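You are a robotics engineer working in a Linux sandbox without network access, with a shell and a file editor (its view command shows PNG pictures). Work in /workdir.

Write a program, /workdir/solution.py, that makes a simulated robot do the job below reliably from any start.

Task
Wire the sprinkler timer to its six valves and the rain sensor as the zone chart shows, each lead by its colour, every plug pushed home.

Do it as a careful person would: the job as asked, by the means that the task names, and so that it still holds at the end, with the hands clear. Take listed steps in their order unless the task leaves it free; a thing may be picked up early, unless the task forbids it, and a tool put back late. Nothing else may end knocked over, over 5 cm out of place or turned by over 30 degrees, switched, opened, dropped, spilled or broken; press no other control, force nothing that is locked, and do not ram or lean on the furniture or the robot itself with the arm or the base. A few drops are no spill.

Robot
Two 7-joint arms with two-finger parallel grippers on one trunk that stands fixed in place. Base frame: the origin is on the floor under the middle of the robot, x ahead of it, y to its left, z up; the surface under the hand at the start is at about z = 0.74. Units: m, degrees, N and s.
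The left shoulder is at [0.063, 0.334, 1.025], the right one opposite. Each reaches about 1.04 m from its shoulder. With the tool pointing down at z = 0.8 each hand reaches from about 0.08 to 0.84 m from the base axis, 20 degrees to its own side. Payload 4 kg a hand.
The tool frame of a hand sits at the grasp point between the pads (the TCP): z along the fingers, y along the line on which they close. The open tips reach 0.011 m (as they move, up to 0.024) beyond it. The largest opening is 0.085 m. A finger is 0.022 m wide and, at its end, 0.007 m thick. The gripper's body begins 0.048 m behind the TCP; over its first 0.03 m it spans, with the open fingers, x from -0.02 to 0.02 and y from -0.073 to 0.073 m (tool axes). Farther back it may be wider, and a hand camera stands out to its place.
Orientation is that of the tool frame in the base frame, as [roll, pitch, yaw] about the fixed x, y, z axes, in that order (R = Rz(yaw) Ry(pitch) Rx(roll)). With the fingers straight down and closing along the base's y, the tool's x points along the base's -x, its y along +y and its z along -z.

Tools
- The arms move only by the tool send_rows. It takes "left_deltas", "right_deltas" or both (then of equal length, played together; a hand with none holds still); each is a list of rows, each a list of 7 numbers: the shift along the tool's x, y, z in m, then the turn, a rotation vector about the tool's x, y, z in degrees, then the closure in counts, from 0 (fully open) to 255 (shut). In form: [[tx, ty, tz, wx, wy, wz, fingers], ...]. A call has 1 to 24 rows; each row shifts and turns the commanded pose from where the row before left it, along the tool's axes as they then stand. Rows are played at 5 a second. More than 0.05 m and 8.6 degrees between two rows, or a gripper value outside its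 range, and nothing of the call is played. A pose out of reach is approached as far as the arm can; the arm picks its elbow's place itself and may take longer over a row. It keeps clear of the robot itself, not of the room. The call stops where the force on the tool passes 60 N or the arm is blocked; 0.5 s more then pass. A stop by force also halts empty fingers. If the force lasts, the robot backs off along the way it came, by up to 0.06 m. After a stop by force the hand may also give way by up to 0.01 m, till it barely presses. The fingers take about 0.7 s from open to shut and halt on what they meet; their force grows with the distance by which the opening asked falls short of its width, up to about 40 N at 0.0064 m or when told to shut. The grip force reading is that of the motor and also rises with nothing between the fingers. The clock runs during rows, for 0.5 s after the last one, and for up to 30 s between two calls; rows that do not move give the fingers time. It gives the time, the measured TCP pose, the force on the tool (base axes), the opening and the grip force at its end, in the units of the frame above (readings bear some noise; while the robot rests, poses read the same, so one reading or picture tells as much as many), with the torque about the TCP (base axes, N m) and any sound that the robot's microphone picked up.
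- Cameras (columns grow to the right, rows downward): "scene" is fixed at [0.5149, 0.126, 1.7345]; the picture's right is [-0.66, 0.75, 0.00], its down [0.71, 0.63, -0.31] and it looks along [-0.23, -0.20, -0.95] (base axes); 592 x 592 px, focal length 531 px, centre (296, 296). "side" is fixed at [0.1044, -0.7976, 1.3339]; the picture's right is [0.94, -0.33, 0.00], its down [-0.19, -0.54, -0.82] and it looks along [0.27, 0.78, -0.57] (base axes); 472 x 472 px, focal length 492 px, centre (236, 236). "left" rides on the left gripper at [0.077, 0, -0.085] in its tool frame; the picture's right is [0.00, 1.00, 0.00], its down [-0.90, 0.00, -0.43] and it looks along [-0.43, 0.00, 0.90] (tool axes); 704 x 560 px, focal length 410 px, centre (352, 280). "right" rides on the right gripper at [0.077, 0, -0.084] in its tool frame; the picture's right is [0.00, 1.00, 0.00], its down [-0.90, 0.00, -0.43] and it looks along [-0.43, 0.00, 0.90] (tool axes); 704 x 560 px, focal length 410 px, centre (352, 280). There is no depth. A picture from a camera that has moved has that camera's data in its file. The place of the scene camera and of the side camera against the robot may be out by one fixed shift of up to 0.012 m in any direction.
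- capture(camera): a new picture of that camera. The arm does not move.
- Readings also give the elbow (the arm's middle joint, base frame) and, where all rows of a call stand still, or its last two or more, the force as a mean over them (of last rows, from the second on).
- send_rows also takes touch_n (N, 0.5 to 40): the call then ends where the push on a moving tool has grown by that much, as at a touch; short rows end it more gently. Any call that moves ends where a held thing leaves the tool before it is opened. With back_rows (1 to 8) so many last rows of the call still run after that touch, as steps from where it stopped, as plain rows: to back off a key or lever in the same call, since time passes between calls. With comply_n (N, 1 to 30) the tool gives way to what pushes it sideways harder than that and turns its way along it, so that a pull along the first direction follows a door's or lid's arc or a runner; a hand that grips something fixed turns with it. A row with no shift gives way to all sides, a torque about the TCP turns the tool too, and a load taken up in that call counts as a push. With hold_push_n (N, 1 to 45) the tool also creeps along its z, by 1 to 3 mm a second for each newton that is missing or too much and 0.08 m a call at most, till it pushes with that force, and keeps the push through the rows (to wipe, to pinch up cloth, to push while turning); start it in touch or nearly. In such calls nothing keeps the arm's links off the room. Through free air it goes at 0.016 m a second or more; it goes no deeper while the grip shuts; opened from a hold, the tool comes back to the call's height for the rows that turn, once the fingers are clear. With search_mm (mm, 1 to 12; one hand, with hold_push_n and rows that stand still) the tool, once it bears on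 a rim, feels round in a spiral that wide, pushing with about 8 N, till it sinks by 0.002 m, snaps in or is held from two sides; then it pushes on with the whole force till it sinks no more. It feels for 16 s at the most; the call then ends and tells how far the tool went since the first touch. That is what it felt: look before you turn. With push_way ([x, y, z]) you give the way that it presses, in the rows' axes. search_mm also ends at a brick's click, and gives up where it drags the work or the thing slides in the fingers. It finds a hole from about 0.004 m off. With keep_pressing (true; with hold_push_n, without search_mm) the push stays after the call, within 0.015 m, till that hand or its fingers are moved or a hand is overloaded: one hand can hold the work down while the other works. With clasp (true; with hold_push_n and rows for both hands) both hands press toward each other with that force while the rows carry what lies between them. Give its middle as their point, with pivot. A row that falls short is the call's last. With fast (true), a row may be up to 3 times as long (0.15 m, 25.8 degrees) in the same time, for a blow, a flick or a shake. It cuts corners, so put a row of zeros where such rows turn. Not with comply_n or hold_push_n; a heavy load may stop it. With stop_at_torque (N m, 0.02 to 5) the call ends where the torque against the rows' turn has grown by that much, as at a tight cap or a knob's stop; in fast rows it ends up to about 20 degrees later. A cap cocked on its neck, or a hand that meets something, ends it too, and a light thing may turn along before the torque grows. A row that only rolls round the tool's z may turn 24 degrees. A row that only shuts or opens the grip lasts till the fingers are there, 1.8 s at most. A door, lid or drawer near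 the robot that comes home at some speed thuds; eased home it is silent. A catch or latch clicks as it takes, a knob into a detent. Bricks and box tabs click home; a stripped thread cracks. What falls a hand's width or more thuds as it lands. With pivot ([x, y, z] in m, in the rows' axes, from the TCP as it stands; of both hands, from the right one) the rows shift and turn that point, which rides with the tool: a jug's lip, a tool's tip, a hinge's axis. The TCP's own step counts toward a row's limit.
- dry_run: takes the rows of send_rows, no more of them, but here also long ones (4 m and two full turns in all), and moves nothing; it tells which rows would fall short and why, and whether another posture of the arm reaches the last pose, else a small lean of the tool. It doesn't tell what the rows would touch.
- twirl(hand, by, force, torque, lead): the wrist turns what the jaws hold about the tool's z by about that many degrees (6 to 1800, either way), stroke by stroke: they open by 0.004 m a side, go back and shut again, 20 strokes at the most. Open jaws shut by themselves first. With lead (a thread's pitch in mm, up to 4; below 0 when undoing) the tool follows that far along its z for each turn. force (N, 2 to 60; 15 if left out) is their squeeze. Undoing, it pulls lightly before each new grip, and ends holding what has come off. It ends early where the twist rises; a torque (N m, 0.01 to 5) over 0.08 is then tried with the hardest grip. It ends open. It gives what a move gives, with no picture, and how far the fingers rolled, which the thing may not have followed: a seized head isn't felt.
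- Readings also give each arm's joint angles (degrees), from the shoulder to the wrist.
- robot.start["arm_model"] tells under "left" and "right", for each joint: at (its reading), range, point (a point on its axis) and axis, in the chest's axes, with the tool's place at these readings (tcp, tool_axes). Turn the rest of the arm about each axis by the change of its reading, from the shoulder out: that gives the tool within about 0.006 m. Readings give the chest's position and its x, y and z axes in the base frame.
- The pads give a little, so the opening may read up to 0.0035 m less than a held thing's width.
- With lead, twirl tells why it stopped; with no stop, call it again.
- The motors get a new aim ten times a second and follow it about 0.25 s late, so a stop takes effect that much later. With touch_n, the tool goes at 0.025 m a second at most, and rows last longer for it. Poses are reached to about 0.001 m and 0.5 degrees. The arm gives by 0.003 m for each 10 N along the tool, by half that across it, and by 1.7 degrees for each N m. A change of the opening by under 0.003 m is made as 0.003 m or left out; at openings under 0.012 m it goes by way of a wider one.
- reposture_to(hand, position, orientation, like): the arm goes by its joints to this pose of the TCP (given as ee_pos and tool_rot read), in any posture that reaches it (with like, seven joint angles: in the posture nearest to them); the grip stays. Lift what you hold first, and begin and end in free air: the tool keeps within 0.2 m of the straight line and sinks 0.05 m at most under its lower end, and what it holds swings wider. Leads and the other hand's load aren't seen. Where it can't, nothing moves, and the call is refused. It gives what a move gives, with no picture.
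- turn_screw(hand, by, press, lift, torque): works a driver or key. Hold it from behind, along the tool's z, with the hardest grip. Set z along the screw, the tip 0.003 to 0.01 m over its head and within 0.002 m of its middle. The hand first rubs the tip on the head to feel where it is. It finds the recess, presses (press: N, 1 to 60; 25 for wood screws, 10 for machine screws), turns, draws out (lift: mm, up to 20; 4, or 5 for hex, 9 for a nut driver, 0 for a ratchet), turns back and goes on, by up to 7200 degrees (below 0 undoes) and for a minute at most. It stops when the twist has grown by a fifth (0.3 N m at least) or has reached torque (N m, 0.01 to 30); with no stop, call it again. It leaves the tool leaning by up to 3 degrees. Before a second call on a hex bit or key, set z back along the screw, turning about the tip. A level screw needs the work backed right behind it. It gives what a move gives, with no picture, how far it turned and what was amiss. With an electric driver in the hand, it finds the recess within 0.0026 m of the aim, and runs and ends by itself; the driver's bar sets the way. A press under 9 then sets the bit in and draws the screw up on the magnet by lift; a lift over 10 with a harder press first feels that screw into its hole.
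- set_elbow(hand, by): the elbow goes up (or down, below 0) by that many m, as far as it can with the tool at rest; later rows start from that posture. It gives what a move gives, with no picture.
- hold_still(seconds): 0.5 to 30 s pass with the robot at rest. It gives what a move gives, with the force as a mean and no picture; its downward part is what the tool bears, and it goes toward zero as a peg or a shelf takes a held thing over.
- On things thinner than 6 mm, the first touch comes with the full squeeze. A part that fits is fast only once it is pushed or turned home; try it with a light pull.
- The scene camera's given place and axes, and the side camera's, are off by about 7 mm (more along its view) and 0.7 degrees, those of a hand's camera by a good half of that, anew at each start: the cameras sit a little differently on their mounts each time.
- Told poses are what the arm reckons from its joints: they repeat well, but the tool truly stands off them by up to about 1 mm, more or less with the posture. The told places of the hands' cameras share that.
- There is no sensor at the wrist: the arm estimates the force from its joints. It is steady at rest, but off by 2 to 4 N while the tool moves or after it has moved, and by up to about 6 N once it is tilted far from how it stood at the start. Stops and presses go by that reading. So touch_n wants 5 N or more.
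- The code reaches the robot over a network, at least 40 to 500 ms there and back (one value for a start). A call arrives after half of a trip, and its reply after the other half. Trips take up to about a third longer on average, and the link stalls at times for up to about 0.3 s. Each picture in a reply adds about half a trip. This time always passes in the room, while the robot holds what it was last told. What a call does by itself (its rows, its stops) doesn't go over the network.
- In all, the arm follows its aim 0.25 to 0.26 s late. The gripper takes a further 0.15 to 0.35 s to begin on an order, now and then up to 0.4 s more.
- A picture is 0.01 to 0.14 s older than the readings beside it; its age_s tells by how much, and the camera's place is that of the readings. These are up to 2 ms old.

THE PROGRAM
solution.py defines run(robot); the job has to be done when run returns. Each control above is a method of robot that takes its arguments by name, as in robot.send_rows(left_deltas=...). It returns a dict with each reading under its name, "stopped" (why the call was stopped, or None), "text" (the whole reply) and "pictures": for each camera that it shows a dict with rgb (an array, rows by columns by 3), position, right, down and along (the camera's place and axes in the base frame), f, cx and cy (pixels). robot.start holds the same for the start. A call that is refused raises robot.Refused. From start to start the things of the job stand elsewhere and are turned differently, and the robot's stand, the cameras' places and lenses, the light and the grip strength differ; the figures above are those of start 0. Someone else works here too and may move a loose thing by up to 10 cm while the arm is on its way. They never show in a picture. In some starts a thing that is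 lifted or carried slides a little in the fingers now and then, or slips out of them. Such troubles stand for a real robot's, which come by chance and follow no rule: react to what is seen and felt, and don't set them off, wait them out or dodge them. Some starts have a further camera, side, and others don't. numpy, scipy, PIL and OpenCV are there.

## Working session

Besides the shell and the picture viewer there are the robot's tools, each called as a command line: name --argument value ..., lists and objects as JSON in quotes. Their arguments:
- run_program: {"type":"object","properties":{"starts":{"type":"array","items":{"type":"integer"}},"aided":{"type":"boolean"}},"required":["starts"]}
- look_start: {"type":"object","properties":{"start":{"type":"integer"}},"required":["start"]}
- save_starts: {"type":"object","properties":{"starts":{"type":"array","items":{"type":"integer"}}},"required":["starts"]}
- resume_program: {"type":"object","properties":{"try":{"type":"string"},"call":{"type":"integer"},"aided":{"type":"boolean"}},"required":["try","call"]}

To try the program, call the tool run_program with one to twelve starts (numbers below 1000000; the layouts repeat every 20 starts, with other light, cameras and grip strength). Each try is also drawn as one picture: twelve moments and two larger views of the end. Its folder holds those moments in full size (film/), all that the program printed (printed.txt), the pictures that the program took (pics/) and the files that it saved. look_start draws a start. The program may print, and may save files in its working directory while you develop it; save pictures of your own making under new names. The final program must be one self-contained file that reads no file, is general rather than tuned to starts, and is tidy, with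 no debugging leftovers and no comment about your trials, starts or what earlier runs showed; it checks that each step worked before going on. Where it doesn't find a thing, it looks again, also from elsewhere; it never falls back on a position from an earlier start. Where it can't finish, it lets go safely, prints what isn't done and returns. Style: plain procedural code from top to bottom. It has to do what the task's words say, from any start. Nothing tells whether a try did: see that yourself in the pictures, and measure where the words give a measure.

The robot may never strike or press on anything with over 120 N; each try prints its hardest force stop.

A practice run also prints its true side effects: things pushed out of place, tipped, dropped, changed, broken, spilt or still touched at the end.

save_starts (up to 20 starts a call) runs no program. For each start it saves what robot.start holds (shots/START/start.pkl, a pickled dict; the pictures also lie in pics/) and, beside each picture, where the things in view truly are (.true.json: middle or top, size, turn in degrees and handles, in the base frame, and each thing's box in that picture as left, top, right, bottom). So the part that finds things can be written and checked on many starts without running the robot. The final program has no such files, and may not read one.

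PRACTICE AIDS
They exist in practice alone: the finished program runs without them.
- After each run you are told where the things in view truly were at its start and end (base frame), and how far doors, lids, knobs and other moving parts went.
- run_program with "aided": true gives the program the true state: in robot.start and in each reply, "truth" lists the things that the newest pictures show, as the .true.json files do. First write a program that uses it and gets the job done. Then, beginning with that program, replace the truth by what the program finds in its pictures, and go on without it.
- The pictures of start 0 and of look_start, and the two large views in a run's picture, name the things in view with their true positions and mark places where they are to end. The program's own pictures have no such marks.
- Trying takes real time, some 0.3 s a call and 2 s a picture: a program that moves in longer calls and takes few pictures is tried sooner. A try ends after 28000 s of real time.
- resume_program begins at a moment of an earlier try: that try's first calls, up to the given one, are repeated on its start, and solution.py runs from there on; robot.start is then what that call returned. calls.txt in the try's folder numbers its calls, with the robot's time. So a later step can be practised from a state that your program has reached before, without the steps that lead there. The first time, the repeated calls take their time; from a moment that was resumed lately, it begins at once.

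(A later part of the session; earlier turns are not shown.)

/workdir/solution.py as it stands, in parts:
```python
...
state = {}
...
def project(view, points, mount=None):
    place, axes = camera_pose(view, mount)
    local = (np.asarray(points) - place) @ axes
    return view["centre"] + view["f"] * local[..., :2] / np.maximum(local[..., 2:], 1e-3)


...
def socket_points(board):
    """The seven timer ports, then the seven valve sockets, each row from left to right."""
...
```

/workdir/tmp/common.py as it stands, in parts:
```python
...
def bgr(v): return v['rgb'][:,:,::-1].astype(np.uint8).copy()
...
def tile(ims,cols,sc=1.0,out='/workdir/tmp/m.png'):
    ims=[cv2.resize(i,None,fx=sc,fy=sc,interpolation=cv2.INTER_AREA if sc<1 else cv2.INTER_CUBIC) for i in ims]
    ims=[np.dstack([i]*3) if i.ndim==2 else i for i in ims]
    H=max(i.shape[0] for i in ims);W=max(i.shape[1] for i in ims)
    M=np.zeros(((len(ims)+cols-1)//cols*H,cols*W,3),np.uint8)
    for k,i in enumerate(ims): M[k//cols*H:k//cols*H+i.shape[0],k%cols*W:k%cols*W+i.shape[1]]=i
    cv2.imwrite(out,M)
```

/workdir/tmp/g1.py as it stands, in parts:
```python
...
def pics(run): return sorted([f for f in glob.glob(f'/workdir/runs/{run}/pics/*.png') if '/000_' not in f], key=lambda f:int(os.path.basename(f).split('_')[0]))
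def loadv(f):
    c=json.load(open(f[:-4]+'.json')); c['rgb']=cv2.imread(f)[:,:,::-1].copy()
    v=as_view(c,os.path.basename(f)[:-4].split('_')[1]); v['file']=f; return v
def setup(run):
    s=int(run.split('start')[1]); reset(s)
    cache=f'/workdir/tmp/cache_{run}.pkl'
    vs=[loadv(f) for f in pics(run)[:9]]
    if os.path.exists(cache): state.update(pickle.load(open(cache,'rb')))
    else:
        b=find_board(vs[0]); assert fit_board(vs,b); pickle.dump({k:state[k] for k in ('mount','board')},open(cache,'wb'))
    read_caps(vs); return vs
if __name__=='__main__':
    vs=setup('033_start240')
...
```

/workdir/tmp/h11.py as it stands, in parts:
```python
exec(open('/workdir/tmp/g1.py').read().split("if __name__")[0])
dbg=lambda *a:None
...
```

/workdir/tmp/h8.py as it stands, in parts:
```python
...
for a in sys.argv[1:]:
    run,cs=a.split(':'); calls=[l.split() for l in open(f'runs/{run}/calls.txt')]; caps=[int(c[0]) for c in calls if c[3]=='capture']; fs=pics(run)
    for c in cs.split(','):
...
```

View /workdir/tmp/ends_040.png

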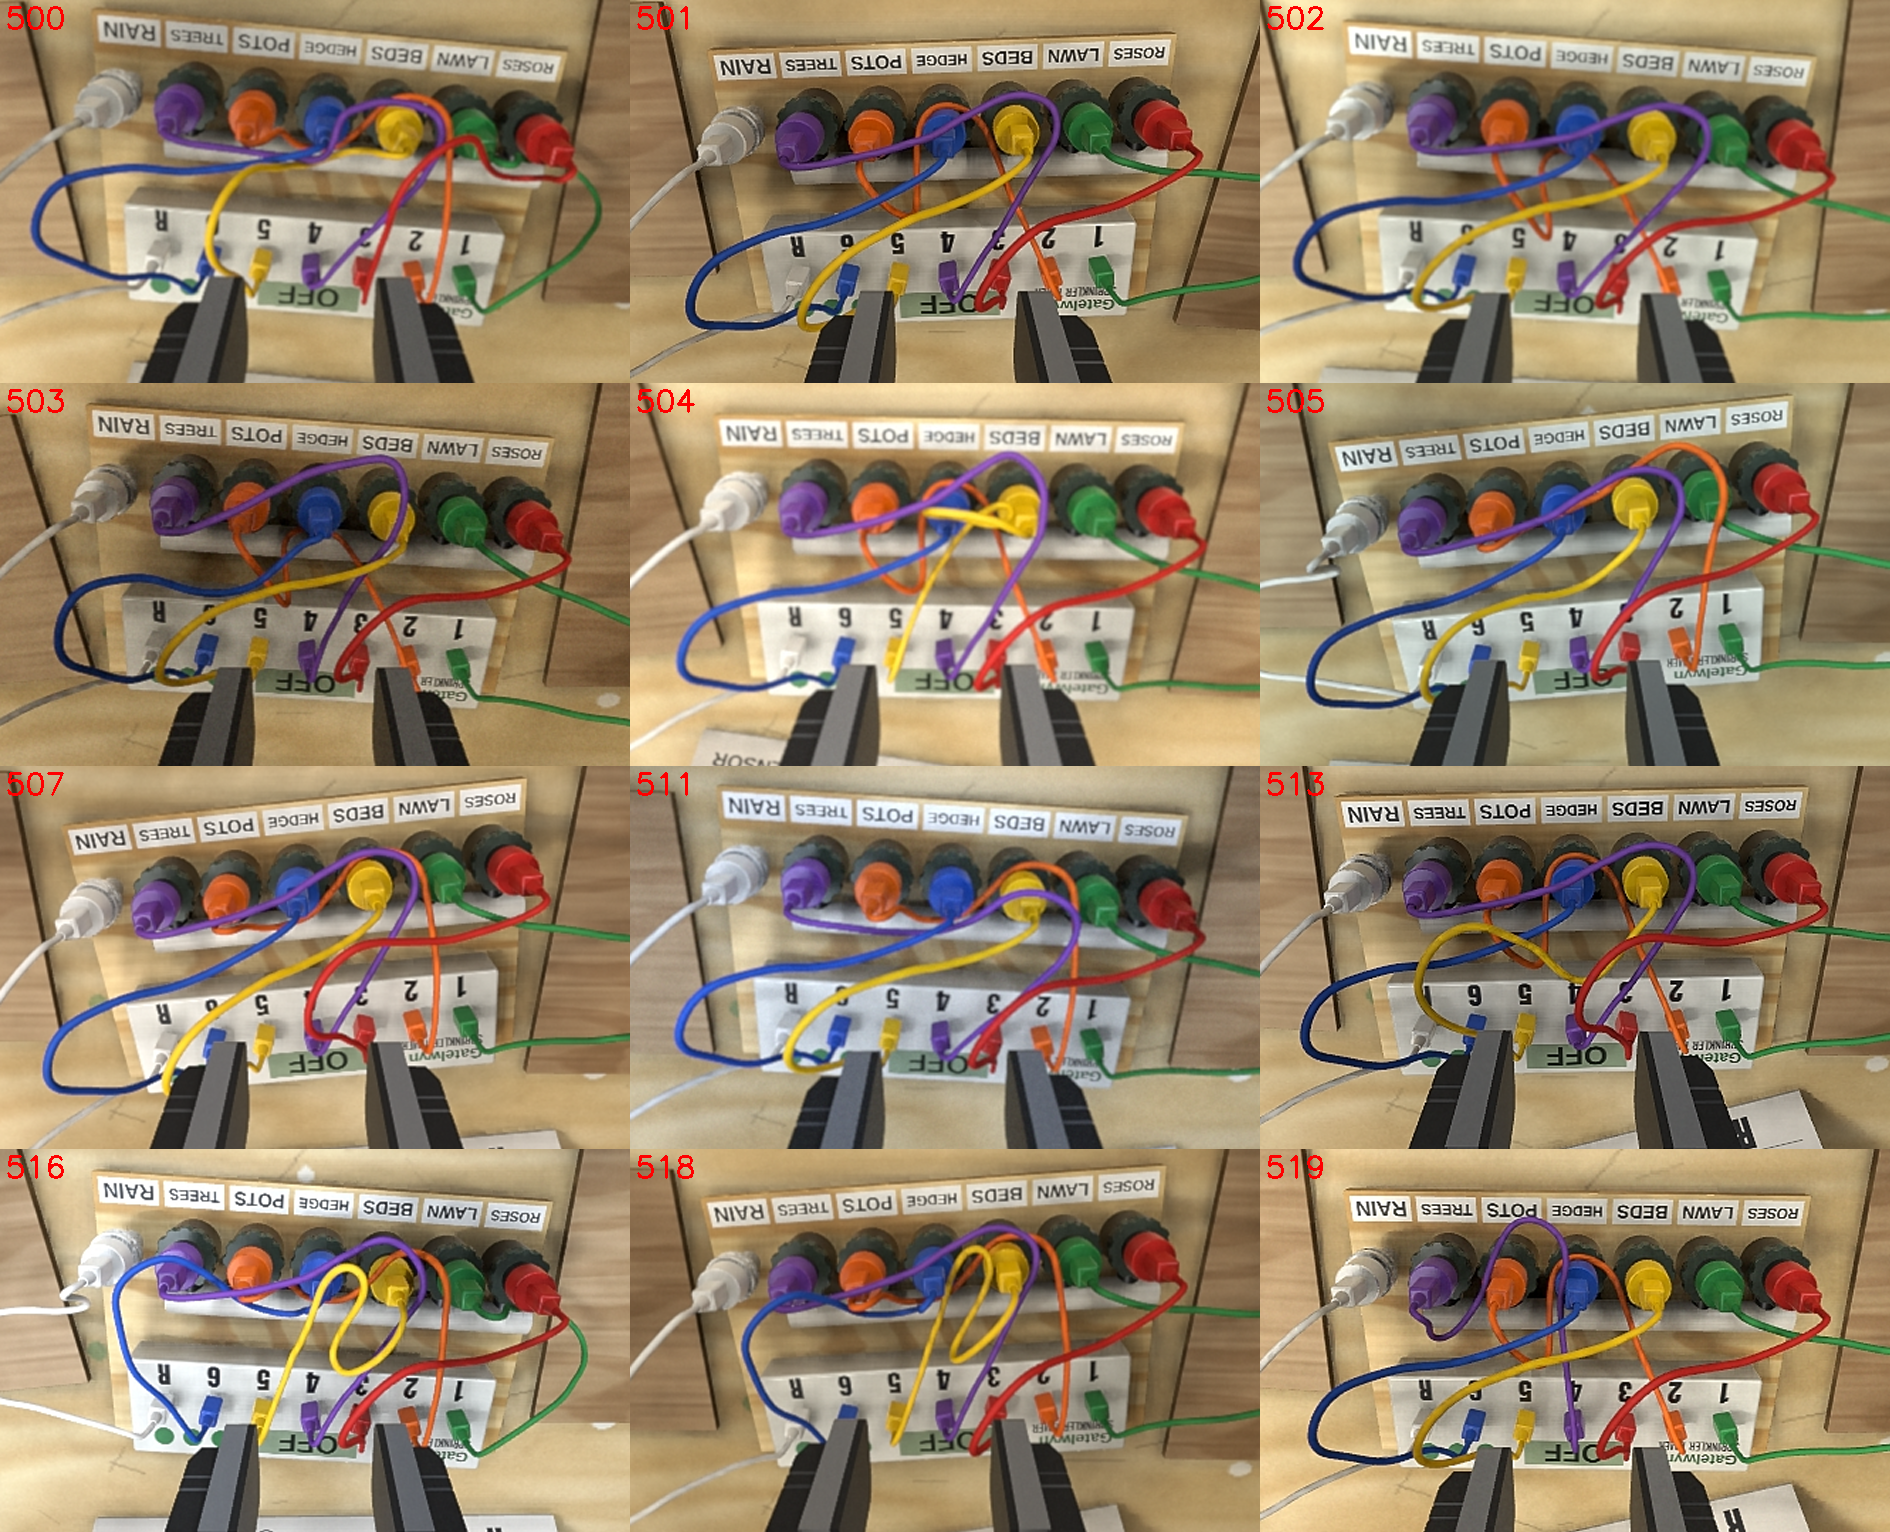

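View /workdir/tmp/close_040.png

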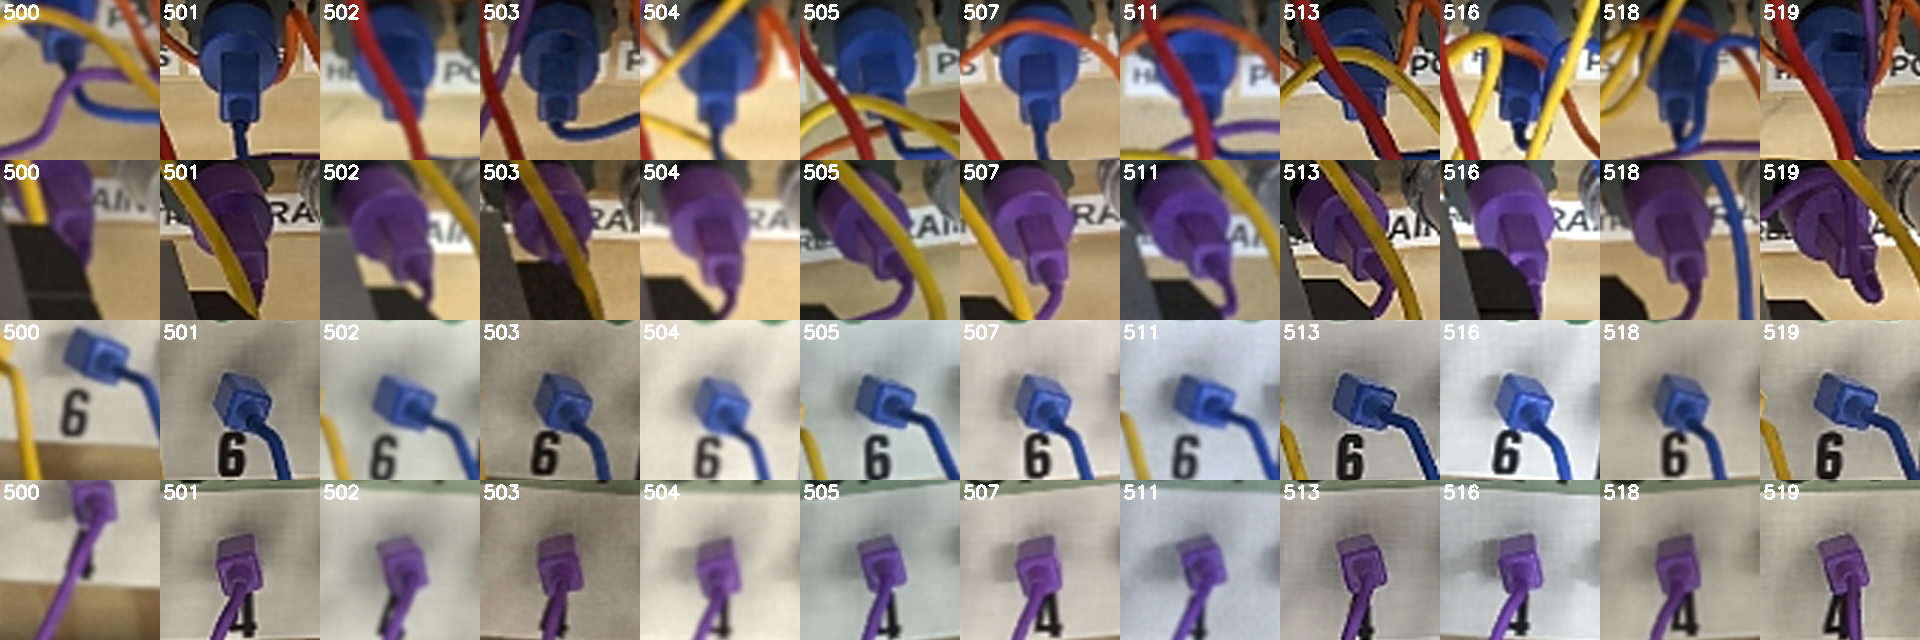

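View /workdir/tmp/charts_040.png

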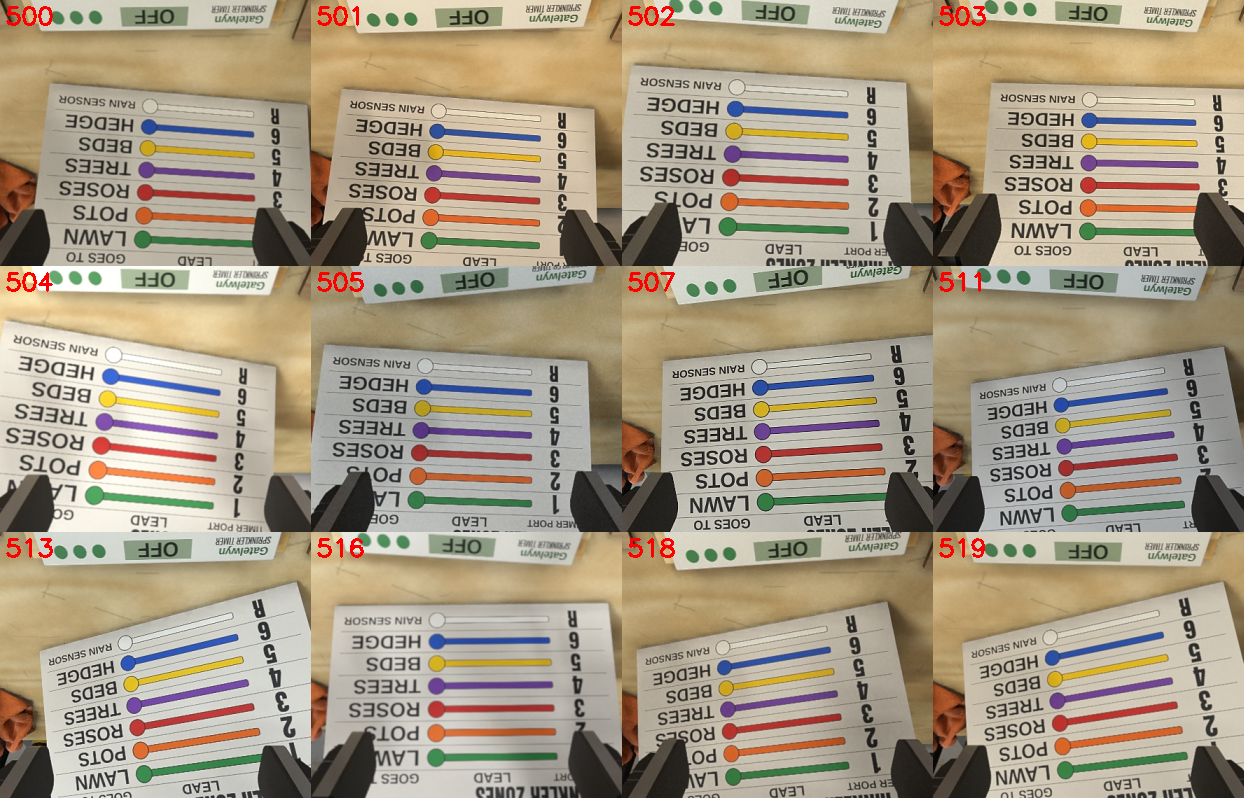

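```bash
cd /workdir; python - <<'E'
c=[l.split() for l in open('runs/040_start500/calls.txt')]; t=[float(x[1]) for x in c]
print(' '.join(f"{c[i][0]}{c[i][3][0]}:{t[i]-t[i-1]:.1f}" for i in range(641,722)))
E
cat > tmp/h15.py <<'E'
exec(open('/workdir/tmp/g1.py').read().split("if __name__")[0])
run='040_start500'; fs=pics(run)
caps=[int(c[0]) for c in (l.split() for l in open(f'runs/{run}/calls.txt')) if c[3]=='capture']
vs=setup(run); S=socket_points(state['board']['left']); ims=[]
for n,f in zip(caps,fs):
    if n in (642,690,721):
        v=loadv(f); im=bgr(v)
        for p in S: cv2.circle(im,tuple(project(v,p).round().astype(int).tolist()),3,(255,0,255),-1)
        cv2.putText(im,str(n),(5,28),0,1,(0,0,255),2); ims.append(im)
tile(ims,3,0.9,'/workdir/tmp/s500.png')
E
python tmp/h15.py; grep -nE "open\(|pickle|truth|dbg|import |/workdir" solution.py; grep -n "#" solution.py; grep -n "print(" solution.py; awk 'length>120' solution.py | wc -l
```

```text
642c:0.2 643s:2.8 644s:2.0 645s:0.8 646s:0.8 647s:0.8 648s:0.7 649s:1.0 650s:0.8 651s:0.7 652s:0.8 653s:0.8 654s:0.8 655s:0.8 656s:7.8 657s:0.8 658s:0.8 659s:0.8 660s:0.8 661s:0.8 662s:0.7 663s:0.8 664s:0.8 665s:0.8 666s:0.8 667s:0.8 668s:0.8 669s:1.6 670s:4.0 671s:2.8 672s:2.1 673s:1.7 674s:1.9 675s:1.3 676s:0.8 677s:0.7 678s:1.4 679s:2.7 680s:1.3 681s:0.8 682s:1.0 683s:2.4 684s:3.7 685s:3.7 686s:1.1 687r:3.4 688r:3.2 689s:0.8 690c:0.1 691s:1.6 692r:6.9 693c:0.1 694s:5.2 695s:3.7 696c:0.1 697s:3.2 698s:1.6 699s:1.4 700s:2.6 701s:5.0 702s:2.3 703s:1.6 704s:2.2 705s:1.4 706s:1.3 707s:2.2 708s:4.4 709s:5.8 710c:0.1 711s:5.5 712s:5.4 713s:3.0 714s:4.7 715c:0.1 716s:2.4 717s:2.0 718s:1.8 719s:6.6 720s:4.4 721c:0.1 722s:3.0
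2:import cv2
3:import numpy as np
4:from scipy.ndimage import map_coordinates
5:from scipy.optimize import least_squares
6:from scipy.spatial.transform import Rotation
48:# ---------------------------------------------------------------- arms
205:# ---------------------------------------------------------------- pictures
245:# ---------------------------------------------------------------- the board
361:# ---------------------------------------------------------------- colours and the chart
461:# ---------------------------------------------------------------- finding plugs
584:# ---------------------------------------------------------------- grips and meeting places
678:# ---------------------------------------------------------------- looking round
758:# ---------------------------------------------------------------- pushing a plug home
876:# ---------------------------------------------------------------- the steps for one lead
1120:# ---------------------------------------------------------------- the job
823:            print(f"Not done: a plug has latched in its {end} but stands short of home.")
1139:        print("Not done: the timer and its zone chart could not be made out, so no lead is wired.")
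1149:        print("Not done: a hand is caught in a lead and stays where it is, so as not to drag the board.")
1157:            print(f"Not done: the lead for port {lead['port'] + 1} is not plugged in at its {end}.")
0
```

View /workdir/tmp/s500.png

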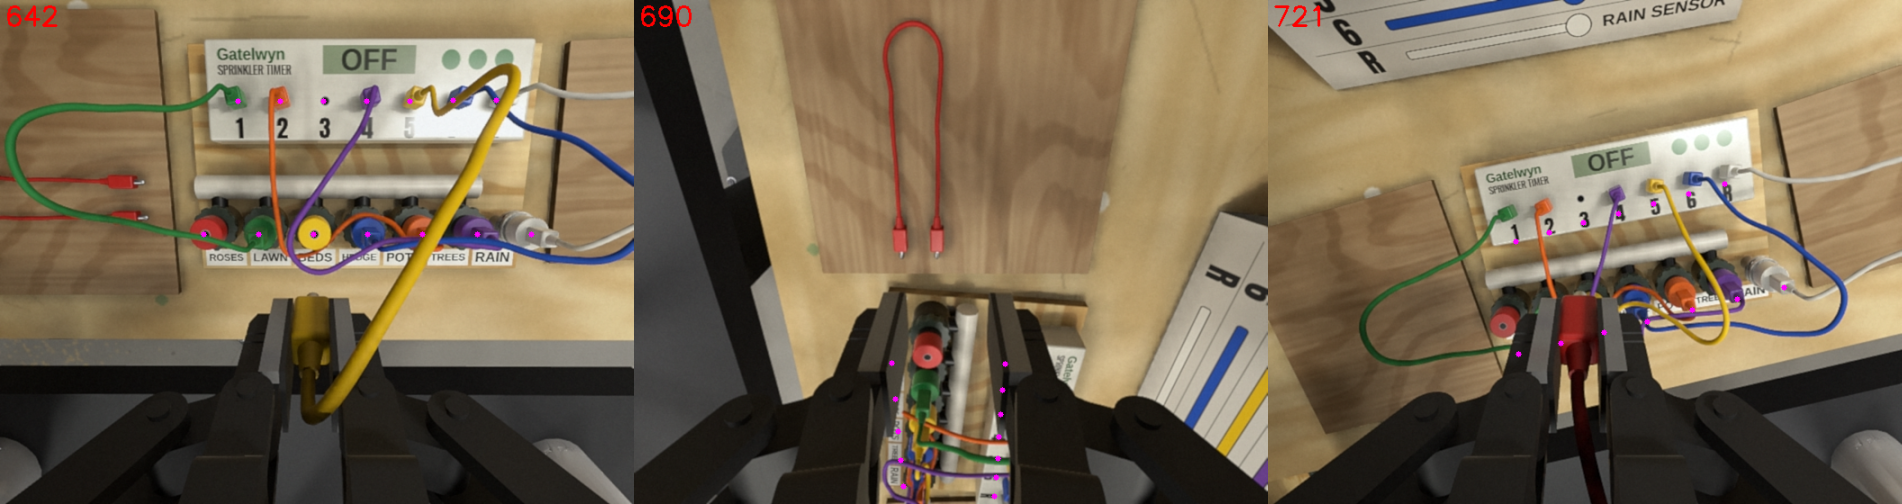

